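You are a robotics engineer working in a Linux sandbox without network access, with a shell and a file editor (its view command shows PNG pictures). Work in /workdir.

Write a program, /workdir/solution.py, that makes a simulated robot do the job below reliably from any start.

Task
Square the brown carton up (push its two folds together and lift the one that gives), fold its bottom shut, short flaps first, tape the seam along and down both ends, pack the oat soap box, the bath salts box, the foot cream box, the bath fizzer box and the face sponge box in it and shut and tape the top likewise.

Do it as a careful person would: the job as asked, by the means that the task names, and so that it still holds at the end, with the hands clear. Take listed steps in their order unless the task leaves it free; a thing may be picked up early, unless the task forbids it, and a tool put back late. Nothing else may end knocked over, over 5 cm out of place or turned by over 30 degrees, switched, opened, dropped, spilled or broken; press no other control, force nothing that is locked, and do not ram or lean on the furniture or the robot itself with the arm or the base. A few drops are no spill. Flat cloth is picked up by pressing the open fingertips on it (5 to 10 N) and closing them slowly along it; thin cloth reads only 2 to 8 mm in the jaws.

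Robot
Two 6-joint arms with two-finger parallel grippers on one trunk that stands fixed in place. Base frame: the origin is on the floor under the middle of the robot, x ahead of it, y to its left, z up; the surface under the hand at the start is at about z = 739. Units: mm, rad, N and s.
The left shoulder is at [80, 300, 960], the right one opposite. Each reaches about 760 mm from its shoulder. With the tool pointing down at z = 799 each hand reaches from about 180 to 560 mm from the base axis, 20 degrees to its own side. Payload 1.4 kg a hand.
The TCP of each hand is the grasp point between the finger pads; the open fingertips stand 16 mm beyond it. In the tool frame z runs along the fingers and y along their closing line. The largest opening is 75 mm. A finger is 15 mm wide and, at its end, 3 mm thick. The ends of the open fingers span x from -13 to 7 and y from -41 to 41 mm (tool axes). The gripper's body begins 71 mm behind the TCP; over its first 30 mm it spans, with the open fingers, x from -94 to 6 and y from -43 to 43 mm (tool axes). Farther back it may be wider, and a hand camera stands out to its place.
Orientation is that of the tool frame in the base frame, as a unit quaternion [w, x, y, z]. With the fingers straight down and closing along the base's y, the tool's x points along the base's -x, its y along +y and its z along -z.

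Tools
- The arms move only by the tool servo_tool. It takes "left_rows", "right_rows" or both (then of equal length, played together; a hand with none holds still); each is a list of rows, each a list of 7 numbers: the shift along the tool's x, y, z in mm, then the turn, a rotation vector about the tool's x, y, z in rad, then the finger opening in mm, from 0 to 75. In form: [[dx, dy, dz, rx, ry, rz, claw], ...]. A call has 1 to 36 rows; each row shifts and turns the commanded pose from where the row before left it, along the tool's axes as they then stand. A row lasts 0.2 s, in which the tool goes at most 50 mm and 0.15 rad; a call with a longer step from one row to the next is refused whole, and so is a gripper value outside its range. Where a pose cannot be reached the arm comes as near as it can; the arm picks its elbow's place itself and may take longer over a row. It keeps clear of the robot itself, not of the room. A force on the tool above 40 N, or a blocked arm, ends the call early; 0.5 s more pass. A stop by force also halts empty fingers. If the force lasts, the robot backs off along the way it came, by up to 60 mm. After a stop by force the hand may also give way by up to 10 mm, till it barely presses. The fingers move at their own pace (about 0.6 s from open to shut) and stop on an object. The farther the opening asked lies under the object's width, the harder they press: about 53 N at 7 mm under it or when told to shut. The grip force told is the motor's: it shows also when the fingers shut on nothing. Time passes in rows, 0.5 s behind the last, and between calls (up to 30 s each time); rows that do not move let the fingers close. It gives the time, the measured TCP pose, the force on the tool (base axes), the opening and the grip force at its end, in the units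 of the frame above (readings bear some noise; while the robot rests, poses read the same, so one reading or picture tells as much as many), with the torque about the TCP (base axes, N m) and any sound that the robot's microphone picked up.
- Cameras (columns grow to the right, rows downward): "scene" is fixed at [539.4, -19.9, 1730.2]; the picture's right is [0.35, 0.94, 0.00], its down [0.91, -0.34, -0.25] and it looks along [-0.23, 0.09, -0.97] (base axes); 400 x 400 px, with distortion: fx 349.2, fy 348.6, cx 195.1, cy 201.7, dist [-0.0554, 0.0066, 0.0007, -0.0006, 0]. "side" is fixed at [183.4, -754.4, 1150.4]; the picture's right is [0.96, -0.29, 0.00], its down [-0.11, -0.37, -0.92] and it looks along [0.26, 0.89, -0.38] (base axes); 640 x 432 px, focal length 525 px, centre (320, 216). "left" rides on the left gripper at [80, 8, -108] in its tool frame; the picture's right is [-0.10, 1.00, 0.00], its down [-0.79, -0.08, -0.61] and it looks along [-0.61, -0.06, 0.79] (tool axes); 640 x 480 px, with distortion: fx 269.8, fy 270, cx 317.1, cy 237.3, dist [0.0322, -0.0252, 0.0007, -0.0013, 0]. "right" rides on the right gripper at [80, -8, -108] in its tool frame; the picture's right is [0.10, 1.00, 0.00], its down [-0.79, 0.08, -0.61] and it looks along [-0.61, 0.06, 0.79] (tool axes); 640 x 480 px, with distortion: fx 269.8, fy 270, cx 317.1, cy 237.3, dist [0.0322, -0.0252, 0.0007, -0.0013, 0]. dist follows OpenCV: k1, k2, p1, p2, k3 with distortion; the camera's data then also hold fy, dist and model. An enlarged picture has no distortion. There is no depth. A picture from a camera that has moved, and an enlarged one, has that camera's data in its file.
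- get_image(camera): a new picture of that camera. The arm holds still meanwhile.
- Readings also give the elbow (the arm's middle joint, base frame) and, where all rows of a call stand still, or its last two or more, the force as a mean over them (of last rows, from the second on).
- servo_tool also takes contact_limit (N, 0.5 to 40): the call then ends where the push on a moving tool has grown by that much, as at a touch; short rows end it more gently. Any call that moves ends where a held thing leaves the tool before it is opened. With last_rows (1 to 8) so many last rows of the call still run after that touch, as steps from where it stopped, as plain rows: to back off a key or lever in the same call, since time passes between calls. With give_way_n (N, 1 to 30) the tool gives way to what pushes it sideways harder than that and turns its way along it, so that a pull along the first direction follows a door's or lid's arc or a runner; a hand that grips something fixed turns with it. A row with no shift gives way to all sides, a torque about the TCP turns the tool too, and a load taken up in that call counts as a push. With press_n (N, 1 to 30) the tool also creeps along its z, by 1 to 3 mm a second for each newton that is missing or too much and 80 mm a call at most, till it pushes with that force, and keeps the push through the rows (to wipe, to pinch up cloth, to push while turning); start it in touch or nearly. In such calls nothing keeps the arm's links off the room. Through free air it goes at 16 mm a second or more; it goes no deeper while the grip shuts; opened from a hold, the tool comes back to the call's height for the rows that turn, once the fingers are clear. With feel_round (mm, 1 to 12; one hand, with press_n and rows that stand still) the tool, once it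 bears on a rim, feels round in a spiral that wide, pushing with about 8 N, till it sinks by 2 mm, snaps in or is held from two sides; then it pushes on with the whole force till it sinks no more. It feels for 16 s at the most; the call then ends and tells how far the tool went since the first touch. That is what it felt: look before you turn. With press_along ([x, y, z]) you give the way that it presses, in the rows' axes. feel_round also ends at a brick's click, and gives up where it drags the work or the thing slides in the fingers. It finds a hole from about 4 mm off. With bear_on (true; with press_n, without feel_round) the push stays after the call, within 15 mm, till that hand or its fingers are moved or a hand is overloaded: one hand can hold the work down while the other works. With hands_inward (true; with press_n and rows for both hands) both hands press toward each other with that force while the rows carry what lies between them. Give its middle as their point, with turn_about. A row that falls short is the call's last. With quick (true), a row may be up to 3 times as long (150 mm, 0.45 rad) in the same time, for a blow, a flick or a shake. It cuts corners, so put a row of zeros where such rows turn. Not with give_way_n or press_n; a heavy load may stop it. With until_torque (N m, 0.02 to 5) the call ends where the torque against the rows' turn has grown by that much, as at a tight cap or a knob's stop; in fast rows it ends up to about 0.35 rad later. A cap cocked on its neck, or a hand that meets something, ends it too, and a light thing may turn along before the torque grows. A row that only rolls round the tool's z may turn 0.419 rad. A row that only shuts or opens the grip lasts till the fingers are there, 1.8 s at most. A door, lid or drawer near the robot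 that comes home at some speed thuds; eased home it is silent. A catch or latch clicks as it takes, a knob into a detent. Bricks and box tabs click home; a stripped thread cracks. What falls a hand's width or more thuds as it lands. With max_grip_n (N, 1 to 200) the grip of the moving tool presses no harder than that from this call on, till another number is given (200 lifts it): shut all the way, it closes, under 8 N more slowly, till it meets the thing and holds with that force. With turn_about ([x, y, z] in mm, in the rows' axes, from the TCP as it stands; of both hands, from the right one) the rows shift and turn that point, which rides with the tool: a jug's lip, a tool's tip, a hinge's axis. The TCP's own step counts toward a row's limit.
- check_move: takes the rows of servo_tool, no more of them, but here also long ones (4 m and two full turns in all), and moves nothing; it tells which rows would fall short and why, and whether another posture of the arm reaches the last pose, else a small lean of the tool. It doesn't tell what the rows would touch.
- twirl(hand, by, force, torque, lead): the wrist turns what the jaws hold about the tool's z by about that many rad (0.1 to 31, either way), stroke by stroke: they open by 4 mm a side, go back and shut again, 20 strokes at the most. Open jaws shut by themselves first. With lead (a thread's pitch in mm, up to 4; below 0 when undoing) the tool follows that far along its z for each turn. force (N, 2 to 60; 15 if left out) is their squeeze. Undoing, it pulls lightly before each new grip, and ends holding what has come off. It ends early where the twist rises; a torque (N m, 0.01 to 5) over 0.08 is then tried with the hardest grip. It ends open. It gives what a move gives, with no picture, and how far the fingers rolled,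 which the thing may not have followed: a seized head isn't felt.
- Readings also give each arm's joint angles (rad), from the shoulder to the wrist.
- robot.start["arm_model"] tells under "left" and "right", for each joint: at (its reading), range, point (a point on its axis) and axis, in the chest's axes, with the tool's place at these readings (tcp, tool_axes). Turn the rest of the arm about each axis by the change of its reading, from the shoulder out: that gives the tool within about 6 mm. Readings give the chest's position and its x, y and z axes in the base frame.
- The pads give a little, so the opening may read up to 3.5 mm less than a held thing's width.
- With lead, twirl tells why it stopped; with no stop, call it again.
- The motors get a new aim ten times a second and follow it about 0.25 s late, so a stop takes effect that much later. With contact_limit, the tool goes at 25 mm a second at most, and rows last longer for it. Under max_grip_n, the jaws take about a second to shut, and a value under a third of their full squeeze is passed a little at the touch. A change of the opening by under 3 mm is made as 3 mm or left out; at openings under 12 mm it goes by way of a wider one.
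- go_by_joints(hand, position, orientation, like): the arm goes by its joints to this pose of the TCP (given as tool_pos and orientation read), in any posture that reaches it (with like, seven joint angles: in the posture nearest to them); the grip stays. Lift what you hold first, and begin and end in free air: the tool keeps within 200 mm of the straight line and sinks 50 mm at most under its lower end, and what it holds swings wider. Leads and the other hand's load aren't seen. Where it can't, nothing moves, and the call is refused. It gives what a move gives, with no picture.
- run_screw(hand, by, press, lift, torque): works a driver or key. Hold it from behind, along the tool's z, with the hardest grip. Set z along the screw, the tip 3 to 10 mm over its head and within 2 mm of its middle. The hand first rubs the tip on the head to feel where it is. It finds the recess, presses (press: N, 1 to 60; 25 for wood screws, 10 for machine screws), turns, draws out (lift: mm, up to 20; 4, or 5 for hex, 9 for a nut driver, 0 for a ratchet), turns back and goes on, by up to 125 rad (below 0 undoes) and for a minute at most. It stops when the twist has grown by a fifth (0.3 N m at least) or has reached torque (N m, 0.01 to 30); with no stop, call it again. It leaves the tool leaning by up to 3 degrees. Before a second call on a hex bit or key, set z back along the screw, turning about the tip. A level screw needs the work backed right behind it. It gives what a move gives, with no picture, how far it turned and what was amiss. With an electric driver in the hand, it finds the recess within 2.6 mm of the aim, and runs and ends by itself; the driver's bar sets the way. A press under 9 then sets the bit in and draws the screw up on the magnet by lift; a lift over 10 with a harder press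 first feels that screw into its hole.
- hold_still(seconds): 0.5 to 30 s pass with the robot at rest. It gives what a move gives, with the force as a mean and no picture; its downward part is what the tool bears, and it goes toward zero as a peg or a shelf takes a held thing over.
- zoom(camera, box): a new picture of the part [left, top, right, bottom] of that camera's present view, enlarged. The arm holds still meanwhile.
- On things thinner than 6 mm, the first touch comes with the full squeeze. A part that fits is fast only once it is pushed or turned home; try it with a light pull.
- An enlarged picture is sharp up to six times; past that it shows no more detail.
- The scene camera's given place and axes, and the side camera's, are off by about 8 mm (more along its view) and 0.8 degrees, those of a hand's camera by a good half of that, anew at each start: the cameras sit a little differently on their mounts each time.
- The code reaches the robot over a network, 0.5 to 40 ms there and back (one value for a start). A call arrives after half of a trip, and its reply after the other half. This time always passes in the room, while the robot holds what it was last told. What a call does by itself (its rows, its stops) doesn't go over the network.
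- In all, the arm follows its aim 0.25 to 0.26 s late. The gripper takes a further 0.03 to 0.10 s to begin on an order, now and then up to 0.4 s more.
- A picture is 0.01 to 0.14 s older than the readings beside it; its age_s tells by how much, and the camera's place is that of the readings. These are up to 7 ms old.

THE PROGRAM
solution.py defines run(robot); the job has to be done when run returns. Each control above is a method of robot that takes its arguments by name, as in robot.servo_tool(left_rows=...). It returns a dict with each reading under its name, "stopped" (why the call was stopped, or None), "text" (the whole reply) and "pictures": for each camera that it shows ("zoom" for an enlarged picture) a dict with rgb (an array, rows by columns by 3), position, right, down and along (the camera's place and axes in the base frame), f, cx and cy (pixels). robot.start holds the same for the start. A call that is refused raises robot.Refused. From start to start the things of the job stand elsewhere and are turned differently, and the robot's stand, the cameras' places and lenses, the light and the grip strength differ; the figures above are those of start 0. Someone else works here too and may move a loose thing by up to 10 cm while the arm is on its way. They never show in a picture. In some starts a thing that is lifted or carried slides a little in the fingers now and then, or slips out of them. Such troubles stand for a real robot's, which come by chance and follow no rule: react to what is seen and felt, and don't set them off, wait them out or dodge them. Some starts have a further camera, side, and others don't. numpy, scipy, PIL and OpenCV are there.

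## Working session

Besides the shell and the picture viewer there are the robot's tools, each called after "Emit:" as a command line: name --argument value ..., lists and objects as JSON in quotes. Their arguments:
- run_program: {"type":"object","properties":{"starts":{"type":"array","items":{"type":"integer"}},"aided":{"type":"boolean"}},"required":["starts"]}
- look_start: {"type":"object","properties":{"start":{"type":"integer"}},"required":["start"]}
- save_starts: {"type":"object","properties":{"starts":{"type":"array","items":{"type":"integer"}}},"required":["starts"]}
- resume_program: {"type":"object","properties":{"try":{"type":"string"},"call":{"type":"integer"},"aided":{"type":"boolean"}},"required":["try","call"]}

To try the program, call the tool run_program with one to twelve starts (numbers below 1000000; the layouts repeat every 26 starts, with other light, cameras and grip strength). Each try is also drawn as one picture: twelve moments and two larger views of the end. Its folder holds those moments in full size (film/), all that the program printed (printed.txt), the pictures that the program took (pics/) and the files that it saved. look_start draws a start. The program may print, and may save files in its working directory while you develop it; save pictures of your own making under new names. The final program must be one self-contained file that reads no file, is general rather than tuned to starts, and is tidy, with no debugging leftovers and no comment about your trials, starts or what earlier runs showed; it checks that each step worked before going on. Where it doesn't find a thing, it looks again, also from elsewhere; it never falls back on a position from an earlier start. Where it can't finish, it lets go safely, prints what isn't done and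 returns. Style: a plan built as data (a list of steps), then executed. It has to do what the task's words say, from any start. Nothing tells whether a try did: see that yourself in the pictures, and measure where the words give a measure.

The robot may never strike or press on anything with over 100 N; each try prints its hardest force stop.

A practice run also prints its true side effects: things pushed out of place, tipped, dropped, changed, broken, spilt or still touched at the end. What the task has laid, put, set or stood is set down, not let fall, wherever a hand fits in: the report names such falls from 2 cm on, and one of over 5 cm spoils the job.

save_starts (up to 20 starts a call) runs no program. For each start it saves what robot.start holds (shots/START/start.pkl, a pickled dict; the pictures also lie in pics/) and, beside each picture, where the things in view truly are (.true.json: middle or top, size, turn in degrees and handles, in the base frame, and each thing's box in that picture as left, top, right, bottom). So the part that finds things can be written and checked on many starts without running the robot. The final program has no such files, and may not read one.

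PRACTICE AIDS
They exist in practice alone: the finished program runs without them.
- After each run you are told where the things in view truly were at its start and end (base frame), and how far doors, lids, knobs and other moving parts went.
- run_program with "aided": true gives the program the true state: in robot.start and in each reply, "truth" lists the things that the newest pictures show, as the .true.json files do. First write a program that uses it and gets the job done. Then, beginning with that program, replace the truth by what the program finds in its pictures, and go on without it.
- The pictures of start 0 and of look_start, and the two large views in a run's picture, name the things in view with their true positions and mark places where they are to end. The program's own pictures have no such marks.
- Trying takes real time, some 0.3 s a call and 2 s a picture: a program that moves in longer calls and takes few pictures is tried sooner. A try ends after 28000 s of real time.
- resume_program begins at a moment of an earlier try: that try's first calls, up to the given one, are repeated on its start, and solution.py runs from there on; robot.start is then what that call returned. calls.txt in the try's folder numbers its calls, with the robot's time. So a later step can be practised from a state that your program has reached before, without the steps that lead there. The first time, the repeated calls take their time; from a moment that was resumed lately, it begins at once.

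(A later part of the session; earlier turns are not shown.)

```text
truly, at the start (base frame, mm): oat soap box middle [653.0, 165.0, 755.0], turned 71.0 degrees; brown carton inside top [456.0, -48.0, 810.0], turned -114.0 degrees; bath salts box middle [568.0, 193.0, 758.0], turned 76.0 degrees; foot cream box middle [640.0, 273.0, 755.0], turned -15.0 degrees; bath fizzer box middle [707.0, 336.0, 759.0], turned -21.0 degrees; face sponge box middle [621.0, 360.0, 754.0], turned -12.0 degrees; brown carton back bottom flap middle [354.0, -167.0, 742.0], turned to 0.0 degrees (shut 90.0, open 0.0); brown carton front bottom flap middle [415.0, -30.0, 733.0], turned to 0.0 degrees (shut 90.0, open 0.0); brown carton right bottom flap middle [343.0, -201.0, 736.0], turned to -0.0 degrees (shut 90.0, open 0.0); brown carton left bottom flap middle [433.0, 0.0, 740.0], turned to 0.0 degrees (shut 90.0, open 0.0); brown carton back wall middle [435.0, -203.0, 742.0], turned to 178.0 degrees (shut 90.0, open 0.0); brown carton right wall middle [421.0, -236.0, 736.0], turned to 2.0 degrees (shut 90.0, open 0.0); brown carton left wall middle [511.0, -35.0, 740.0], turned to 2.0 degrees (shut 90.0, open 0.0); brown carton back top flap middle [516.0, -240.0, 742.0], turned to 0.0 degrees (shut 90.0, open 0.0); brown carton right top flap middle [498.0, -270.0, 736.0], turned to -0.0 degrees (shut 90.0, open 0.0); brown carton front top flap middle [577.0, -103.0, 733.0], turned to 0.0 degrees (shut 90.0, open 0.0)
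truly, at the end (base frame, mm): brown carton middle [551.0, -11.0, 784.0], turned -45.0 degrees; oat soap box middle [460.0, -97.0, 755.0], turned -45.0 degrees; brown carton inside top [497.0, -65.0, 739.0], turned -45.0 degrees; bath salts box middle [531.0, -28.0, 758.0], turned -45.0 degrees; foot cream box middle [496.0, -63.0, 755.0], turned -45.0 degrees; bath fizzer box middle [476.0, -84.0, 791.0], turned -135.0 degrees; face sponge box middle [521.0, -36.0, 792.0], turned -45.0 degrees; brown carton back top flap middle [470.0, -93.0, 834.0], turned to 90.2 degrees (shut 90.0, open 0.0); brown carton back wall middle [443.0, -120.0, 784.0], turned to 90.4 degrees (shut 90.0, open 0.0); red tape gun middle [391.0, -456.0, 768.0], turned -13.0 degrees; tape tray middle [401.0, -458.0, 738.0], turned -105.0 degrees; brown carton left top flap middle [445.0, -13.0, 831.0], turned to 90.1 degrees (shut 90.0, open 0.0); brown carton left wall middle [418.0, 13.0, 784.0], turned to 89.6 degrees (shut 90.0, open 0.0); brown carton right top flap middle [550.0, -117.0, 831.0], turned to 90.0 degrees (shut 90.0, open 0.0); brown carton back bottom flap middle [470.0, -93.0, 733.0], turned to 90.0 degrees (shut 90.0, open 0.0); brown carton front top flap middle [524.0, -38.0, 834.0], turned to 90.3 degrees (shut 90.0, open 0.0)
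truly, parts that move: brown carton back bottom flap turns from 90 (shut) to 0 (open) degrees: 0 at the start, -2.5 to 90.3 on the way, 90 at the end; brown carton front bottom flap turns from 90 (shut) to 0 (open) degrees: 0 at the start, -0.5 to 90.3 on the way, 90.1 at the end; brown carton right bottom flap turns from 90 (shut) to 0 (open) degrees: -0 at the start, -0.9 to 143.8 on the way, 89.7 at the end; brown carton left bottom flap turns from 90 (shut) to 0 (open) degrees: 0 at the start, 0 to 144.7 on the way, 89.7 at the end; brown carton back wall turns from 90 (shut) to 0 (open) degrees: 178 at the start, 45 to 178 on the way, 90.4 at the end; brown carton right wall turns from 90 (shut) to 0 (open) degrees: 2 at the start, 2 to 135 on the way, 89.6 at the end; brown carton left wall turns from 90 (shut) to 0 (open) degrees: 2 at the start, 2 to 135 on the way, 89.6 at the end; brown carton back top flap turns from 90 (shut) to 0 (open) degrees: 0 at the start, -1.6 to 90.3 on the way, 90.2 at the end
last step 19

start 158: the program ran to its end; ended at 1717 s after 895 calls; force stops 0; side effects: none; picture: runs/129_start158/film.png
truly, at the start (base frame, mm): brown carton middle [474.0, -86.0, 736.0], turned -86.0 degrees; oat soap box middle [415.0, 304.0, 757.0], turned -89.0 degrees; brown carton inside top [429.0, -89.0, 813.0], turned -86.0 degrees; bath salts box middle [505.0, 306.0, 760.0], turned -84.0 degrees; foot cream box middle [465.0, 207.0, 757.0], turned -175.0 degrees; bath fizzer box middle [422.0, 125.0, 761.0], turned 179.0 degrees; face sponge box middle [512.0, 131.0, 756.0], turned -172.0 degrees; brown carton left bottom flap middle [386.0, -57.0, 743.0], turned to 0.0 degrees (shut 90.0, open 0.0);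 brown carton front bottom flap middle [385.0, -92.0, 736.0], turned to 0.0 degrees (shut 90.0, open 0.0); gift tray middle [464.0, 221.0, 741.0], turned -177.0 degrees; brown carton left wall middle [471.0, -51.0, 743.0], turned to 2.0 degrees (shut 90.0, open 0.0); brown carton back bottom flap middle [396.0, -242.0, 745.0], turned to 0.0 degrees (shut 90.0, open 0.0); brown carton right bottom flap middle [403.0, -277.0, 739.0], turned to -0.0 degrees (shut 90.0, open 0.0); brown carton left top flap middle [556.0, -44.0, 743.0], turned to 0.0 degrees (shut 90.0, open 0.0); brown carton back wall middle [485.0, -235.0, 745.0], turned to 178.0 degrees (shut 90.0, open 0.0); brown carton front top flap middle [562.0, -79.0, 736.0], turned to 0.0 degrees (shut 90.0, open 0.0)
truly, at the end (base frame, mm): brown carton middle [527.0, -76.0, 787.0], turned -59.0 degrees; oat soap box middle [421.0, -144.0, 758.0], turned 121.0 degrees; brown carton inside top [462.0, -116.0, 742.0], turned -59.0 degrees; bath salts box middle [506.0, -92.0, 761.0], turned 121.0 degrees; foot cream box middle [460.0, -119.0, 758.0], turned -59.0 degrees; bath fizzer box middle [445.0, -131.0, 794.0], turned -59.0 degrees; face sponge box middle [496.0, -103.0, 795.0], turned -59.0 degrees; brown carton back top flap middle [428.0, -136.0, 837.0], turned to 90.2 degrees (shut 90.0, open 0.0); brown carton back wall middle [396.0, -155.0, 787.0], turned to 90.2 degrees (shut 90.0, open 0.0); brown carton right top flap middle [499.0, -179.0, 834.0], turned to 90.0 degrees (shut 90.0, open 0.0); brown carton left top flap middle [424.0, -53.0, 834.0], turned to 90.0 degrees (shut 90.0, open 0.0); gift tray middle [464.0, 221.0, 741.0], turned -177.0 degrees; brown carton front top flap middle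 [495.0, -96.0, 837.0], turned to 90.3 degrees (shut 90.0, open 0.0); brown carton right wall middle [519.0, -212.0, 787.0], turned to 89.8 degrees (shut 90.0, open 0.0); brown carton back bottom flap middle [428.0, -136.0, 736.0], turned to 90.0 degrees (shut 90.0, open 0.0); brown carton left wall middle [404.0, -20.0, 787.0], turned to 89.8 degrees (shut 90.0, open 0.0)
truly, parts that move: brown carton left bottom flap turns from 90 (shut) to 0 (open) degrees: 0 at the start, 0 to 144.6 on the way, 89.7 at the end; brown carton front bottom flap turns from 90 (shut) to 0 (open) degrees: 0 at the start, -0.1 to 90.3 on the way, 90 at the end; brown carton left wall turns from 90 (shut) to 0 (open) degrees: 2 at the start, 2 to 135 on the way, 89.8 at the end; brown carton back bottom flap turns from 90 (shut) to 0 (open) degrees: 0 at the start, -2.6 to 90.3 on the way, 90 at the end; brown carton right bottom flap turns from 90 (shut) to 0 (open) degrees: -0 at the start, -0 to 143.3 on the way, 89.7 at the end; brown carton left top flap turns from 90 (shut) to 0 (open) degrees: 0 at the start, 0 to 143.2 on the way, 90 at the end; brown carton back wall turns from 90 (shut) to 0 (open) degrees: 178 at the start, 45 to 178 on the way, 90.2 at the end; brown carton front top flap turns from 90 (shut) to 0 (open) degrees: 0 at the start, -1.7 to 90.3 on the way, 90.3 at the end
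last step 19

start 162: the program ran to its end; ended at 1885 s after 1019 calls; force stops 0; side effects: none; picture: runs/129_start162/film.png
truly, at the start (base frame, mm): brown carton middle [359.0, -161.0, 747.0], turned -129.0 degrees; oat soap box middle [443.0, 56.0, 768.0], turned -26.0 degrees; brown carton inside top [324.0, -132.0, 824.0], turned -129.0 degrees; bath salts box middle [481.0, 138.0, 771.0], turned -21.0 degrees; foot cream box middle [552.0, 58.0, 768.0], turned -112.0 degrees; bath fizzer box middle [607.0, -17.0, 772.0], turned -118.0 degrees; face sponge box middle [641.0, 67.0, 767.0], turned -109.0 degrees; brown carton left bottom flap middle [315.0, -80.0, 754.0], turned to 0.0 degrees (shut 90.0, open 0.0); brown carton front bottom flap middle [290.0, -104.0, 747.0], turned to 0.0 degrees (shut 90.0, open 0.0); brown carton left wall middle [381.0, -133.0, 754.0], turned to 2.0 degrees (shut 90.0, open 0.0); brown carton back bottom flap middle [195.0, -220.0, 756.0], turned to 0.0 degrees (shut 90.0, open 0.0); brown carton back wall middle [264.0, -277.0, 756.0], turned to 178.0 degrees (shut 90.0, open 0.0); brown carton left top flap middle [447.0, -187.0, 754.0], turned to 0.0 degrees (shut 90.0, open 0.0); brown carton front top flap middle [427.0, -217.0, 747.0], turned to 0.0 degrees (shut 90.0, open 0.0); brown carton right bottom flap middle [176.0, -250.0, 750.0], turned to -0.0 degrees (shut 90.0, open 0.0); brown carton right wall middle [241.0, -304.0, 750.0], turned to 2.0 degrees (shut 90.0, open 0.0)
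truly, at the end (base frame, mm): brown carton middle [514.0, -180.0, 798.0], turned -58.0 degrees; oat soap box middle [408.0, -247.0, 769.0], turned 122.0 degrees; brown carton inside top [449.0, -221.0, 753.0], turned -58.0 degrees; bath salts box middle [491.0, -199.0, 772.0], turned -58.0 degrees; foot cream box middle [449.0, -221.0, 769.0], turned -58.0 degrees; bath fizzer box middle [433.0, -234.0, 805.0], turned 122.0 degrees; face sponge box middle [480.0, -203.0, 806.0], turned 122.0 degrees; brown carton back top flap middle [417.0, -242.0, 848.0], turned to 90.3 degrees (shut 90.0, open 0.0); brown carton back wall middle [385.0, -263.0, 798.0], turned to 90.1 degrees (shut 90.0, open 0.0); brown carton left top flap middle [410.0, -159.0, 845.0], turned to 90.0 degrees (shut 90.0, open 0.0); brown carton right top flap middle [489.0, -284.0, 845.0], turned to 90.1 degrees (shut 90.0, open 0.0); brown carton front top flap middle [482.0, -201.0, 848.0], turned to 90.3 degrees (shut 90.0, open 0.0); brown carton left wall middle [389.0, -127.0, 798.0], turned to 89.9 degrees (shut 90.0, open 0.0); brown carton back bottom flap middle [417.0, -242.0, 747.0], turned to 90.0 degrees (shut 90.0, open 0.0); brown carton left bottom flap middle [410.0, -159.0, 751.0], turned to 89.7 degrees (shut 90.0, open 0.0); brown carton right wall middle [509.0, -316.0, 798.0], turned to 89.9 degrees (shut 90.0, open 0.0)
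truly, parts that move: brown carton left bottom flap turns from 90 (shut) to 0 (open) degrees: 0 at the start, 0 to 144.6 on the way, 89.7 at the end; brown carton front bottom flap turns from 90 (shut) to 0 (open) degrees: 0 at the start, -0.5 to 90.3 on the way, 90 at the end; brown carton left wall turns from 90 (shut) to 0 (open) degrees: 2 at the start, 2 to 135 on the way, 89.9 at the end; brown carton back bottom flap turns from 90 (shut) to 0 (open) degrees: 0 at the start, -1.6 to 90.3 on the way, 90 at the end; brown carton back wall turns from 90 (shut) to 0 (open) degrees: 178 at the start, 45 to 178 on the way, 90.1 at the end; brown carton left top flap turns from 90 (shut) to 0 (open) degrees: 0 at the start, 0 to 143.2 on the way, 90 at the end; brown carton front top flap turns from 90 (shut) to 0 (open) degrees: 0 at the start, -1.7 to 90.3 on the way, 90.3 at the end; brown carton right bottom flap turns from 90 (shut) to 0 (open) degrees: -0 at the start, -0.2 to 143.5 on the way, 89.7 at the end
last step 19

start 163: the program ran to its end; ended at 1966 s after 1081 calls; force stops 0; side effects: none; picture: runs/129_start163/film.png
truly, at the start (base frame, mm): oat soap box middle [435.0, 366.0, 768.0], turned -66.0 degrees; brown carton inside top [376.0, 22.0, 823.0], turned -120.0 degrees; bath salts box middle [517.0, 404.0, 771.0], turned -61.0 degrees; foot cream box middle [520.0, 297.0, 768.0], turned -152.0 degrees; bath fizzer box middle [514.0, 205.0, 772.0], turned -158.0 degrees; face sponge box middle [594.0, 247.0, 767.0], turned -149.0 degrees; brown carton back bottom flap middle [263.0, -87.0, 755.0], turned to 0.0 degrees (shut 90.0, open 0.0); brown carton front bottom flap middle [337.0, 44.0, 746.0],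 turned to 0.0 degrees (shut 90.0, open 0.0); brown carton left bottom flap middle [358.0, 72.0, 753.0], turned to 0.0 degrees (shut 90.0, open 0.0); brown carton right bottom flap middle [249.0, -119.0, 749.0], turned to -0.0 degrees (shut 90.0, open 0.0); brown carton back wall middle [340.0, -130.0, 755.0], turned to 178.0 degrees (shut 90.0, open 0.0); brown carton left wall middle [432.0, 30.0, 753.0], turned to 2.0 degrees (shut 90.0, open 0.0); brown carton right wall middle [323.0, -161.0, 749.0], turned to 2.0 degrees (shut 90.0, open 0.0); brown carton back top flap middle [418.0, -174.0, 755.0], turned to 0.0 degrees (shut 90.0, open 0.0); brown carton front top flap middle [492.0, -44.0, 746.0], turned to 0.0 degrees (shut 90.0, open 0.0); brown carton left top flap middle [506.0, -11.0, 753.0], turned to 0.0 degrees (shut 90.0, open 0.0)
truly, at the end (base frame, mm): brown carton middle [529.0, -47.0, 797.0], turned -51.0 degrees; oat soap box middle [431.0, -126.0, 768.0], turned -51.0 degrees; brown carton inside top [470.0, -96.0, 752.0], turned -51.0 degrees; bath salts box middle [509.0, -66.0, 771.0], turned -51.0 degrees; foot cream box middle [471.0, -97.0, 768.0], turned -50.0 degrees; bath fizzer box middle [454.0, -112.0, 804.0], turned -140.0 degrees; face sponge box middle [498.0, -75.0, 805.0], turned 130.0 degrees; brown carton back top flap middle [441.0, -121.0, 848.0], turned to 90.0 degrees (shut 90.0, open 0.0); brown carton back wall middle [411.0, -146.0, 797.0], turned to 90.6 degrees (shut 90.0, open 0.0); brown carton left top flap middle [424.0, -39.0, 844.0], turned to 90.1 degrees (shut 90.0, open 0.0); brown carton right top flap middle [516.0, -154.0, 844.0], turned to 90.1 degrees (shut 90.0, open 0.0); red tape gun middle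 [427.0, -442.0, 781.0], turned 0.0 degrees; tape tray middle [434.0, -446.0, 751.0], turned -93.0 degrees; brown carton front top flap middle [500.0, -72.0, 847.0], turned to 90.3 degrees (shut 90.0, open 0.0); brown carton back bottom flap middle [441.0, -121.0, 746.0], turned to 90.0 degrees (shut 90.0, open 0.0); brown carton left wall middle [400.0, -10.0, 797.0], turned to 89.4 degrees (shut 90.0, open 0.0)
truly, parts that move: brown carton back bottom flap turns from 90 (shut) to 0 (open) degrees: 0 at the start, -1.7 to 90.3 on the way, 90 at the end; brown carton front bottom flap turns from 90 (shut) to 0 (open) degrees: 0 at the start, 0 to 90.3 on the way, 90.1 at the end; brown carton left bottom flap turns from 90 (shut) to 0 (open) degrees: 0 at the start, 0 to 145.6 on the way, 89.7 at the end; brown carton right bottom flap turns from 90 (shut) to 0 (open) degrees: -0 at the start, -0 to 146 on the way, 89.7 at the end; brown carton back wall turns from 90 (shut) to 0 (open) degrees: 178 at the start, 45 to 178 on the way, 90.6 at the end; brown carton left wall turns from 90 (shut) to 0 (open) degrees: 2 at the start, 2 to 135 on the way, 89.4 at the end; brown carton right wall turns from 90 (shut) to 0 (open) degrees: 2 at the start, 2 to 135 on the way, 89.4 at the end; brown carton back top flap turns from 90 (shut) to 0 (open) degrees: 0 at the start, -2.1 to 90.3 on the way, 90 at the end
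[12] the oat soap box does not show in the carton
[12] the oat soap box does not show in the carton
[12] the oat soap box does not show in the carton
[12] the oat soap box does not show in the carton
[15] the fingers do not get down to the bath fizzer box
last step 19
```

```bash
cd /workdir && ls && cat src/g_job.py
```

```text
__pycache__
at.sh
build.py
cal
dev
dry.sh
dryl.sh
drysum.py
dsum.sh
go.sh
last.sh
lg.sh
near.py
old
peek.py
pics
pn.sh
resumes.txt
runs
shots
solution.py
src
start0
tools.py
v
from f_bench import *

# ---------------------------------------------------------------- the ways to do each thing

SWINGS = sorted(range(-72, 73, 12), key=abs)
INWARD = [R for R in TURNS if R[1, 2] > 0.45 + 0.4 * min(0, R[0, 2]) and R[2, 2] < -0.4]
SLANTS = sorted(itertools.product(range(-60, 61, 15), (0, 10, -10, 20, -20), (0, 12, -12, 24, -24)),
                key=lambda slant: np.abs(slant) @ (1, 4, 3))
# A fingertip holds on an upright wall with its flat side, but not with its end.
BEARINGS = [(lean, tilt, roll + flip) for tilt, roll in ((36, 0), (31, 33), (31, -33), (25, 50), (25, -50))
            for lean in (25, 45, 5, 65) for flip in (0, 180)]
# Dragging fingertips bend and roll by this much before the flat carton follows.
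BACKLASH = 9
GUN_GRASPS = [gun_grasp(lean, flip) for lean in (0, 15, 30, 42, 52) for flip in (1, -1)]
GUN = load("tape gun", None, TAPING_GRASP)


def slidings(course, point, out, force):
    """The ways for each hand to lead the carton through some states."""
    body, poses = course[0].bounds(), [carton.pose for carton in course]
    return [Ways(functools.partial(sliding, body, poses, h, point + s * out * (body.half + 3), s * out, force), BEARINGS)
            for h, s in SIDE.items()]


def draggings(course, point, out, force):
    """The ways for each hand to drag the flat carton by its upper face."""
    body, poses = course[0].bounds(), [carton.pose for carton in course]
    return [ways(functools.partial(sliding, body, poses, h, point + s * out, -EY, force),
                 (10, 25, 40), [0], (0, 75, -75)) for h, s in SIDE.items()]


def squarings(carton, trays):
    """The ways for each hand to take its fold, by some aims of its path."""
    def outline(hand, *option):
        return {hand: [aim for k, aim in enumerate(squaring(carton, trays, hand, *option)) if k in (0, 1, 3, 6, 9)]}
    return [ways(functools.partial(outline, h), (0, -along, along), (42, 36, 30), (0.2, 0, 0.4, 0.6))
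            for h, along in (("left", 16), ("right", 10))]


def reachings(carton):
    return ways(lambda hand, swing: standing(carton, None, hand, swing, 1 if swing > 0 else -1), SIDE, SWINGS)


def creasings(carton, *flaps):
    """The ways to crease each of some flaps, if it still needs that."""
    return [ways(functools.partial(creasing, carton, k), SIDE, SWINGS, (1, -1), (0, 22, -22, 44, -44))
            for k in flaps if carton.flaps[k] < 14]


def short_foldings(carton):
    """The ways to crease each flap, and to press them with each hand alone and with both together."""
    one = functools.cache(functools.partial(short_folding, carton))
    left, right = (ways(functools.partial(one, h), (15, 30, 0, 40), (0, 15 * s, 30 * s)) for h, s in SIDE.items())
    return [left, right, *creasings(carton, 0, 2), together(left, right)]


def long_foldings(carton, side):
    return ways(functools.partial(long_folding, carton, side), (0, 45, -45, 80, -80), SIDE, ROOFS)


def holdings(carton):
    right = [gun_aim(carton.top, place) for place in (READY, *STRIP[1][:2])]
    return ways(lambda lean: {"right": right, "left": holding(carton, lean)["left"][::2]}, (35, 25, 45), load=GUN)


def steadyings(carton):
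    """The gun's way over the far half of the seam, and the ways for the left hand beside it."""
    right = [gun_aim(carton.top, place) for place in (*STRIP[2][:2], *STRIP[3][:2], TEAR)]

    def both(along, R):
        left = steadying(carton.top, along, R)["left"]
        return {"right": right, "left": left[:1] * 2 + left[-1:] * 3}
    return [ways(lambda: {"right": right}, load=GUN), ways(both, (50, 70, 88), INWARD, load=GUN)]


def tapings(carton):
    alone, steadied = steadyings(carton)
    return [alone, holdings(carton), steadied]


def closings(carton):
    half_shut = carton.bent(1, 45)
    return [*tapings(carton), long_foldings(carton, 1), long_foldings(half_shut, -1),
            *creasings(carton, 1), *creasings(half_shut, 3)]


def rolled(carton):
    """The carton as it rolls a quarter turn over its far foot edge."""
    bounds = carton.bounds()
    corner = np.sign((np.cross(UP, carton.pose.R[:, 0]) + UP) @ carton.pose.R) * (0, 1, 1)
    edge = bounds.pose @ Pose(-corner * bounds.half)
    return [carton._replace(pose=edge @ Pose(ZERO, turn(EX, a)) @ edge.inverse() @ carton.pose)
            for a in range(0, 91, 15)]


def rollings(carton):
    """The fingertips lift it just clear of the table by points on the near side, between which it swings."""
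    R, course = carton.pose.R, rolled(carton)
    course[1:-1] = [state._replace(pose=state.pose + 10 * UP) for state in course[1:-1]]
    return slidings(course, np.cross(UP, R[:, 0]) @ R * (0, 55, 36) - 5 * UP @ R, EX, 6)


def spreadings(carton):
    return ways(functools.partial(spreading, carton, -1), (0, -10, 10, -18), (0, 180), (20, 0))


def placings(carton):
    return [ways(functools.partial(placing, carton, GIFTS[name] / 2, slot, 35 * bool(slot.under)),
                 (12, 5, 0), (0, -8), (0, 180), (20, 0)) for name, slot in SLOTS.items()] + [spreadings(carton)]


# ---------------------------------------------------------------- the job

class Job(Bench):
    """The steps. Each does what is still missing of its goal, and raises Failed if it falls short."""

    fold_height, aside = 9, 0

    def approach(self, paths):
        """Bring the hands to the first aims of their paths, and an idle one out of the way."""
        rig = self.rig
        for h in SIDE:
            if h not in paths and not rig.arms[h].load.weight:
                rig.park(h, beside=paths[OTHER[h]])
        for h, path in paths.items():
            if h == "left" and "right" in paths and rig.gaps(h, rig.arms[h].solve(path[0].pose)[0], 0, rig.blocks).min() < 30:
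                rig.park("right")
            rig.travel(h, path[0])

    def follow(self, paths, first=1, last=None, **options):
        self.rig.move({h: path[first:last] for h, path in paths.items()}, **options)

    def let_go(self):
        """Bring the hands clear, and put what they hold back where it lay."""
        self.rig.withdraw()
        for h, arm in self.rig.arms.items():
            if arm.load.weight:
                self.set_down(h, self.place(arm.load.names[0]))
        self.rig.park()

    # ------------------------------------------------------------ moving things

    def carry(self, both, options, states):
        """Lead the carton between two fingertips; on the way it may come to be in any of some states."""
        paths = {h: way.make(*option)[h] for h, way, option in zip(SIDE, both, options)}
        self.approach(paths)
        self.guesses += states
        self.chosen = options
        self.rig.lead({h: path[1:-2] for h, path in paths.items()}, 12)
        self.note("lags", option=self.rig.lags[3 - len(paths["left"]):])  # DEV
        self.follow(paths, -2, speed=12)

    def leading(self, carton, last, least):
        """The ease of sliding the carton to a pose, and the ways and options of two fingertips that do it."""
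        leadings = draggings if carton.is_flat else slidings
        if carton.is_flat:
            last = carton.pose.toward(last, 1 + BACKLASH / max(BACKLASH, apart(carton.pose, last)))
            force, grips = 5, [(vec(x, -3, along), (140 - x) * EX) for x in (25, 65) for along in (0, 35, -35)]
        else:
            force, z = (6 + len(self.packed) / 2, 10) if carton.below else (2 + carton.flaps[0] / 22, -22)
            grips = [(vec(0, along, z), s * EX) for along in (0, 35, -35) for s in (1, -1)]
            if abs(carton.pose.R[2, 2]) > 0.9:
                grips += [(vec(along, 0, z), s * EY) for along in (0, 60, -60) for s in (1, -1)]
        rough, fine = carton.course(last, 4), carton.course(last, 1 + int(apart(carton.pose, last) / 25))
        rooms = [self.room(state.bounds(), overhang=55) for state in rough]
        room = min(rooms[1:]) - min(0, rooms[0] + 5)
        best = least, None
        for point, out in grips:
            ease, options = min(0.32, 0.2 + room / 60, 0.6 + room / 20) - norm(point) / 600, []
            for way in leadings(rough, point, out, force):
                if ease > best[0] and (rough[2].pose.R @ out)[1] > 0:
                    rated, option, _ = self.rate(way, ["table"], enough=0.28, least=best[0])
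                    ease, options = min(ease, rated), [*options, option]
            if options and ease > best[0]:
                best = ease, (leadings(fine + fine[-1:], point, out, force), options)
        return best

    def slide(self, goal, least):
        """Slide the carton to a goal, or to a stage from where another grip leads on; tells whether it could."""
        carton, last = self.carton, goal
        best, grip = self.leading(carton, goal, least)
        for out, swing in itertools.product((0, 45, 90), (0.5, 0.3, 0.7, 0, 1)):
            if best > 0.17:
                break
            stage = Pose((carton.pose.p + goal.p) / 2 + out * EX, carton.pose.toward(goal, swing).R)
            ease, first = self.leading(carton, stage, best)
            if first:
                ease = min(ease, self.leading(carton._replace(pose=stage), goal, max(best, least + 0.01))[0])
            if ease > best:
                best, grip, last = ease, first, stage
        if not grip:
            return False
        self.note("slide", ease=best, option=(last, grip[0][0].make.args[3], grip[1]))  # DEV
        self.carry(*grip, [carton.at(state.pose) for state in carton.course(last, 2)[:0:-1]])
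        self.expect(carton.at(last))
        self.see_carton()
        return True

    def bring(self, needs, *space, enough=None):
        """Move the carton to where the hands can best do what is needed, or can do it easily enough."""
        def will_do(ease):
            return all(self.rate(need, enough=ease, least=ease - 0.01)[0] >= ease for need in needs(self.carton))

        for slides in range(0 if enough and will_do(enough) else 5):
            goal = self.station(self.carton, needs, *space).pose
            if apart(goal, self.carton.pose) < 1 + 8 * slides:
                return
            if not self.slide(goal, 0) and (will_do(-0.08) or not self.slide(goal, -0.25)):
                return

    def pickings(self, name, pose, hand, grasp):
        """Down to a thing, with the fingers open round it, and canted a little where the arm is too short."""
        blocks, arm, tool = self.rig.blocks, self.rig.arms[hand], pose @ grasp
        wide = min(75, 20 + 2 * np.abs(grasp.R[:, 1]) @ blocks[name].half) if name in GIFTS else 60
        way = UP - 0.5 * tool.R[:, 2] * (1, 1, 0)
        short = 0.05 - joints(hand, arm.base.inverse() @ (tool + 70 * way), arm.reach)[1]
        if short > 0:
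            tool = tool @ Pose(ZERO, turn(EX, min(13, 34 * short) * round(tool.R[:, 1] @ leaning(hand, tool.p, 0)[:, 0])))
        near = [Block(block.pose + -6 * UP * other.endswith("tray"), block.half)
                for other, block in blocks.items() if other not in (name, "handle")]
        return {hand: [Aim(tool + up * way, round(wide), ZERO, near) for up in (70, 32, 0)]}

    def take(self, name, hand, grasp):
        """Go down to a thing while it is seen to lie still, grip it and lift it."""
        rig, still = self.rig, 0
        for _ in range(9):
            before, half = self.place(name), rig.blocks[name].half
            over, *down = self.pickings(name, before, hand, grasp)[hand]
            if rig.ease({hand: [over, *down]}, (*rig.blocks, "other arm")) < -0.2:
                raise Failed("the %s has been moved out of the hand's reach" % name)
            if apart(over.pose, rig.arms[hand].aim.pose) > 30 + 20 * still:
                self.approach({hand: [over]})
            if still > (name in GIFTS):
                break
            if still:
                rig.move({hand: down[0]}, 12)
            rig.wait(0.5)
            seen = self.see(name, [self.eyes.look(hand)])
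            turns = range(0, 360, 90 if half[0] == half[1] else 180) if name in GIFTS else [0]
            self.mark(name, min((seen @ level(0, 0, 0, yaw) for yaw in turns), key=lambda pose: apart(pose, before)))
            still = still + 1 if norm(seen.p - before.p) < 4 + 2 * still else 0
        lag = rig.steer(hand, down, 12)
        if lag[2] < -10:
            raise Failed("the fingers do not get down to the " + name)
        rig.grip(hand, 0, SLOTS[name].squeeze if name in GIFTS else 200)
        self.note("grip", option=(lag, rig.width(hand), rig.reading[hand + "_grasp_force"]))  # DEV
        rig.arms[hand].load = load(name, half, squared(grasp))
        thickness = 2 * half[np.abs(grasp.R[:, 1]).argmax()] if name in GIFTS else 22
        if (not -5 < rig.width(hand) - thickness < 3 + apart(down[-1].pose, before @ squared(grasp)) / 3
                or not self.see_load(hand, True) and (name in GIFTS or grasp is TAPING_GRASP)):
            self.release(hand, over.grip)
            raise Failed("the fingers have missed the " + name)
        is_free = rig.gaps(hand, rig.arms[hand].solve(over.pose)[0], 0, rig.blocks).min() > 5
        rig.move({hand: Aim((over if is_free else down[0]).pose, 0)}, 15)

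    def release(self, hand, opening):
        self.rig.arms[hand].load = NO_LOAD
        self.rig.grip(hand, opening, 16)
        self.rig.grip(hand, opening)

    def set_down(self, hand, pose):
        rig, arm = self.rig, self.rig.arms[hand]
        name = arm.load.names[0]
        self.approach({hand: [Aim(self.pickings(name, pose, hand, arm.load.grasp)[hand][0].pose, 0)]})
        self.see_load(hand)
        over, _, low = self.pickings(name, pose, hand, arm.load.grasp)[hand]
        rig.steer(hand, [Aim(low.pose + z * UP, 0) for z in (40, 26, 14)], 15, np.inf)
        arm.load = NO_LOAD
        self.mark(name, pose)
        try:
            rig.shift(hand, rig.lag(hand, low) * UP - 3 * UP, speed=4, rest=1)
        finally:
            self.release(hand, low.grip)
        rig.move({hand: over})
        self.see(name, [self.eyes.look(hand), self.eyes.look("scene", pose.p)])

    def relay(self, name, hand, grasps, places, later, least=-0.2):
        """Move a thing to one of some places, if the hand that needs it can take it there in a later grasp."""
        def rate(pose, grasps, least=-1, by=hand):
            takings = ways(functools.partial(self.pickings, name, pose, by), grasps)
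            return self.rate(takings, self.rig.blocks, enough=EASY, least=least)[0]

        eases = np.minimum([rate(self.place(name), [grasp]) for grasp in grasps], 0.1)
        likely = [k for k in np.argsort(-eases, kind="stable")[:4 if name in GIFTS else 10] if eases[k] >= -0.15]
        best, choice = least, None
        for place in places:
            then = rate(place, later, best, PACKER if name in GIFTS else "right")
            for k in likely if then > best else ():
< truncated lines 316-461 >
...f.approach(paths)
        self.follow(paths, speed=10)
        self.note("in", snap=None)  # DEV
        self.rig.wait(15)
        self.rig.move({h: [Aim(aim.pose, 0) for aim in path[-2:2:-1]] for h, path in paths.items()}, 15)
        self.expect(self.carton._replace(flaps=(90, 0, 90, 0)))
        self.rig.move({h: Aim(arm.aim.pose + 60 * UP, 0) for h, arm in self.rig.arms.items()})
        self.see_carton()
        if min(self.carton.flaps[::2]) < 81:
            raise Failed("a short flap does not stay down")

    def fold_long(self):
        self.bring(closings)
        for k in (1, 3):
            self.crease(k)
            if self.carton.flaps[k] < 34:
                _, paths = self.choose("a long flap", long_foldings(self.carton, 2 - k))
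                self.approach(paths)
                self.follow(paths, 1, -2, speed=10, rest=1)
                self.note("long", snap=None)  # DEV
                self.follow(paths, -2, -1, speed=10)
                self.rig.wait(10)
                self.follow(paths, -1, speed=14)
                self.expect(self.carton.bent(k, 45))
                self.see_carton()
            if self.carton.flaps[k] < 34:
                raise Failed("a long flap has not been folded")

    def turn_over(self):
        if not self.carton.below:
            self.expect(Carton(self.carton.pose @ Pose(ZERO, turn(EX, 180)), below=90, skew=-self.carton.skew))
        while not self.carton.is_upright and self.carton.pose.R[2, 1] > -0.9:
            self.bring(lambda carton: [*rollings(carton), reachings(rolled(carton)[-1])], lambda carton: rolled(carton)[::6])
            first, last = rolled(self.carton)[::6]
            both, others = rollings(first), [first.moved((last.pose.p - first.pose.p) * (1, 1, 0)), rolled(last)[-1]]
            self.carry(both, [self.choose("turning the carton over", way)[0] for way in both], [last, *others])
            self.expect(last, first, *others)
            self.see_carton()
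            if abs(self.carton.pose.R[2, 2] - first.pose.R[2, 2]) < 0.5:
                raise Failed("the carton has not rolled over")
        self.stand(lambda carton: [*placings(carton), *short_foldings(carton)])

    # ------------------------------------------------------------ taping

    def turn_gun(self):
        """Lay the gun crosswise, unless the wrist can already take it the right way round."""
        def has_room(gun):
            (head, handle), own = gun_blocks(gun).values(), ("tape gun", "handle", "tape tray")
            return min(self.room(head, own), self.room(handle, own, 200)) > 22

        as_it_lies = ways(lambda: self.pickings("tape gun", self.gun, "right", TAPING_GRASP))
        if self.rate(as_it_lies, self.rig.blocks)[0] < -0.12:
            guns = (foot @ Pose(-part) for part in (HEEL, HUB * (1, 1, 0))
                    for foot in self.spots("tape gun", vec(27, 24, 29), self.gun @ (part - 25 * EY)))
            self.relay("tape gun", "right", GUN_GRASPS, filter(has_room, guns), [TAPING_GRASP])

    def return_gun(self):
        homes = [self.gun_home @ level(*HUB, yaw) @ Pose(-HUB - back * EX) for back in (0, 15) for yaw in (0, 8, -8)]
        self.relay("tape gun", "right", GUN_GRASPS, homes, GUN_GRASPS)
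        if apart(self.gun @ Pose(HUB), self.gun_home @ Pose(HUB)) > 50:
            raise Failed("the tape gun is not at its place")

    def hold(self):
        """Press the long flaps shut with the left hand."""
        paths = holding(self.carton, *self.choose("holding the flaps", holdings(self.carton), enough=EASY)[0])
        self.approach(paths)
        self.follow(paths, speed=10, rest=2)
        self.note("held", snap=None)  # DEV
        if self.rig.lag("left", paths["left"][-1])[2] < -14:
            raise Failed("the long flaps do not shut")

    def roll(self, stroke):
        """Press the roller on and run it along a stroke; tells whether tape was heard to come off."""
        rig, top, normal = self.rig, self.carton.top @ Pose(self.aside * EY), stroke.normal
        first, last, off = vec(*stroke.first), vec(*stroke.last), vec(normal[0], normal[2], 0)
        press, trim, heard = 5.5 + 1.5 * normal[2], ZERO, len(rig.sounds)
        legs = np.linspace(first, last, 2 + int(norm((last - first)[:2]) / 22 + 0.5))
        self.see_load("right")
        grasp = rig.arms["right"].load.grasp
        o = []  # DEV
        for place, force in ((first + (24, 10, 0) * off, 0), (first, 1), *((leg, press) for leg in legs),
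                             (last + 2 * off, 0), (last + 12 * off, 0)):
            aim = gun_aim(top, place, grasp, -force * normal)
            n = len(rig.sounds)  # DEV
            rig.move({"right": aim._replace(pose=aim.pose + top.R @ trim)}, 7, rest=1)
            lag = rig.lag("right", aim) @ top.R
            trim = np.clip(trim + 0.7 * (lag - normal * (lag @ normal) * (force > 0)), -20, 20)
            o.append("%d,%d,%d" % tuple(((place[0], 0, place[1]) - lag).round()) + "".join(w[0].upper() for w in rig.sounds[n:]))  # DEV
        self.note("roll", option=o[2:])  # DEV
        return rig.sounds[heard:].count("rip") >= len(legs) - 2

    def lay_strip(self, stroke):
        for self.aside in self.aside + vec(0, -16, 16):
            if self.roll(stroke):
                return
        raise Failed("the tape does not stick")

    def tape(self):
        self.bring(tapings)
        rig, top = self.rig, self.carton.top

        def gun_at(place):
            return gun_aim(top, place, rig.arms["right"].load.grasp)

        steady = steadying(top, *self.choose("steadying the carton", steadyings(self.carton)[1])[0])
        self.turn_gun()
        self.take("tape gun", "right", TAPING_GRASP)
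        self.hold()
        self.aside = 0
        self.guesses = [self.carton._replace(flaps=(90, angle) * 2) for angle in (90, 45)]
        rig.travel("right", gun_at(READY))
        self.lay_strip(STRIP[0])
        rig.move({"right": gun_at((-134, 42, 5))}, 10)
        self.lay_strip(STRIP[1])
        rig.shift("left", 60 * UP, speed=12)
        rig.travel("left", steady["left"][0])
        self.lay_strip(STRIP[2])
        rig.move({"right": gun_at((150, 24, 56))}, 10)
        lag = rig.steer("left", steady["left"][1:], 10)
        self.note("steady", option=lag @ top.R)  # DEV
        self.lay_strip(STRIP[3])
        heard = len(rig.sounds)
        for more in (0, 25, 50, 75):
            if "snap" not in rig.sounds[heard:]:
                rig.move({"right": shifted([gun_at(TEAR)], top.R @ (0, more, more))}, 15)
        self.note("cut", option=rig.sounds[heard:], snap=None)  # DEV
        rig.move({"left": steady["left"][1::-1]}, 12)
        self.set_down("right", self.gun)
        views = self.eyes.watch(self.carton.pose.p)
        self.see_carton(views)
        bare = bare_spots(views, self.carton)
        self.note("tape", option=100 * bare_spots.contrasts)  # DEV
        if bare:
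            raise Failed("the tape is missing in %d places" % bare)
        self.expect(self.carton._replace(flaps=(90,) * 4))

    # ------------------------------------------------------------ packing

    def make_ready(self, enough=0.15):
        """Move the open carton to where the packing hand reaches into it."""
        self.bring(placings, enough=enough)

    def packings(self, name):
        box, hand, slot, base = self.rig.blocks[name], PACKER, SLOTS[name], self.base(name)

        def whole(lean, tilt, facing, yaw, entry):
            half = np.abs(turn(UP, facing) @ box.half)
            picked = self.pickings(name, box.pose, hand, gift_grasp(box.half, slot, facing, tilt))
            return {hand: picked[hand][::2] + placing(self.carton, half, slot, base, lean, tilt, yaw, entry)[hand]}
        return ways(whole, (12, 5, 0), PACKING_TILTS, facings(box.half), (0, 180), (20, 0))

    def fetch(self, name, least):
        """Set a box that is hard to reach down where the packing hand can take it from above."""
        pose, half = self.rig.blocks[name]
        grasps = [gift_grasp(half, SLOTS[name], facing, *slant) for slant in SLANTS for facing in facings(half)]
        return any(self.relay(name, hand, grasps, self.spots(name, half, vec(410, 150 + 110 * SIDE[hand], 0)),
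                              grasps[:len(facings(half))], least) for hand in sorted(SIDE, reverse=bool(pose.p[1] < -40)))

    @contextlib.contextmanager
    def reaching_in(self, path):
        """Go to the start of a path into the carton and, whatever happens on it, come back the same way."""
        self.approach({PACKER: path})
        try:
            yield
        finally:
            passed = [aim for aim in path[:0:-1] if aim.pose.p[2] > self.rig.pose(PACKER).p[2]]
            self.rig.move({PACKER: [Aim(aim.pose) for aim in passed + path[:1]]}, 20)

    def lower(self, path, slack):
        """Follow a path down into the carton, a little to either side if something is in the way."""
        self.rig.steer(PACKER, path[:-2], 14)
        for across in (0, 4, -4, 7, -7):
            down = shifted(path[-2:], across * self.carton.pose.R[:, 1])
            lag = self.rig.steer(PACKER, [down[0], *down], 14)
            self.note("low", option=lag)  # DEV
            if lag[2] > -slack:
                return
        raise Failed("something is in the way in the carton")

    def pack(self, name):
        rig, hand = self.rig, PACKER
        self.make_ready(-0.05)
        at_best = self.rate(placings(self.carton)[list(SLOTS).index(name)], enough=0.1)[0]
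        for enough in np.minimum((0.05, -0.05), at_best - 0.04):
            ease = self.rate(self.packings(name), rig.blocks, least=-0.25, enough=enough)[0]
            if ease >= enough or not self.fetch(name, ease + 0.05):
                break
        (_, tilt, facing, *_), paths = self.choose("packing the " + name, self.packings(name), rig.blocks, 0.12)
        over, _, *path = paths[hand]
        grasp = gift_grasp(rig.blocks[name].half, SLOTS[name], facing, tilt)
        self.take(name, hand, grasp)
        with self.reaching_in(path):
            self.see_load(hand)
            self.lower(shifted(path, path[-1].pose.R @ (grasp.inverse().p - rig.arms[hand].load.centre)), 9)
            self.release(hand, over.grip - 13)
            rig.move({hand: [Aim(aim.pose) for aim in path[-2:0:-1]]}, 14)
            self.see_packed(name, np.abs(turn(UP, facing) @ rig.blocks[name].half), [self.eyes.look(hand)])
            self.note("placed", inside=1)  # DEV

    def gap(self):
        """Where the free strip along the middle of the carton's floor begins and ends."""
        faces = {SLOTS[name].side: pose.p[1] - SLOTS[name].side * half[np.abs(pose.R[1]).argmax()]
                 for name, (pose, half) in self.packed.items()}
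        return faces.get(-1, -24), faces.get(1, 24)

    def spread(self):
        """Open the fingers in the middle of the carton, which slides the boxes to the walls."""
        rig, hand = self.rig, PACKER
        self.make_ready(-0.05)
        option, paths = self.choose("the gap in the carton", spreadings(self.carton), enough=0.15)
        path = paths[hand]
        with self.reaching_in(path):
            for pushes in range(4):
                rig.move({hand: path[1]}, 14, rest=1)
                views = [self.eyes.look(hand)]
                for name, (pose, half) in self.packed.items():
                    self.see_packed(name, half[np.abs(pose.R).argmax(1)], views)
                self.note("spread", inside=1, option=self.gap())  # DEV
                if np.ptp(self.gap()) > 42 and pushes:
                    return
                across = np.mean(self.gap())
                self.lower(spreading(self.carton, across, *option)[hand][2:], 5.5)
                rig.move({hand: [Aim(path[-1].pose + (1 - t) * across * self.carton.pose.R[:, 1], 39 * t)
                                 for t in (0.35, 0.55, 0.75, 0.88, 1)]}, rest=3)
                rig.move({hand: [Aim(aim.pose, 20) for aim in path[:1:-1]]}, 14)
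            raise Failed("the gap between the boxes is too narrow")

    # ------------------------------------------------------------ carrying the plan out

    def recover(self, things):
        """After a failure, bring the hands clear and see how things stand."""
        self.let_go()
        if self.carton:
            self.see_carton()
            for name in things:
                if name in GIFTS:
                    self.see_lost(name)
                    if self.packed and name not in self.packed and not SLOTS[name].under:
                        self.spread()
                else:
                    self.see_gun()

    def remoteness(self, name):
        return max(500, norm((self.place(name).p - SHOULDER)[:2]))

    def attempt(self, step):
        self.rig.doubted, self.rig.berth, self.chosen = (), Rig.berth, []
        things = sorted((name for name in step.things if name not in self.packed), key=self.remoteness)[:1]
        for tries in range(9):
            try:
                if tries:
                    self.recover(things)
                if not self.packed.keys() & things:
                    step.action(self, *GIFTS.keys() & things)
                return True
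            except Failed as trouble:
                print("%s: %s" % (step.goal, trouble))
                self.rig.doubted += tuple(map(str, self.chosen))
                self.note("failed", failed=1)  # DEV
        return False


Step = namedtuple("Step", "goal action things", defaults=((),))
Step.__doc__ = "Of several things, a step handles the handiest that is not yet packed."
OUTER_BOXES = ["bath salts box", "oat soap box"]


def shutting(end):
    return [Step("fold the short %s flaps in" % end, Job.fold_short),
            Step("fold the long %s flaps over them" % end, Job.fold_long),
            Step("tape the %s seam along and down both ends" % end, Job.tape, ["tape gun"])]


PLAN = [Step("find the things on the table", Job.survey),
        Step("push the carton's folds together and lift the one that gives", Job.unfold),
        Step("square the carton up", Job.square),
        Step("stand it with its bottom up", Job.stand),
        *shutting("bottom"),
        Step("turn the carton over", Job.turn_over),
        Step("bring it within reach", Job.make_ready),
        Step("pack the bath salts box or the oat soap box", Job.pack, OUTER_BOXES),
        Step("slide it to the wall", Job.spread),
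        Step("pack the other of those two", Job.pack, OUTER_BOXES),
        Step("slide it to the other wall", Job.spread),
        *(Step("pack the " + name, Job.pack, [name]) for name in SLOTS if name not in OUTER_BOXES),
        *shutting("top"),
        Step("put the tape gun back", Job.return_gun, ["tape gun"])]


def run(robot):
    job = Job(robot)
    for k, step in enumerate(PLAN):
        if not job.attempt(step):
            print("Not done: " + "; ".join(step.goal for step in PLAN[k:]))
            break
    job.attempt(Step("bring the hands clear", Job.let_go))
```

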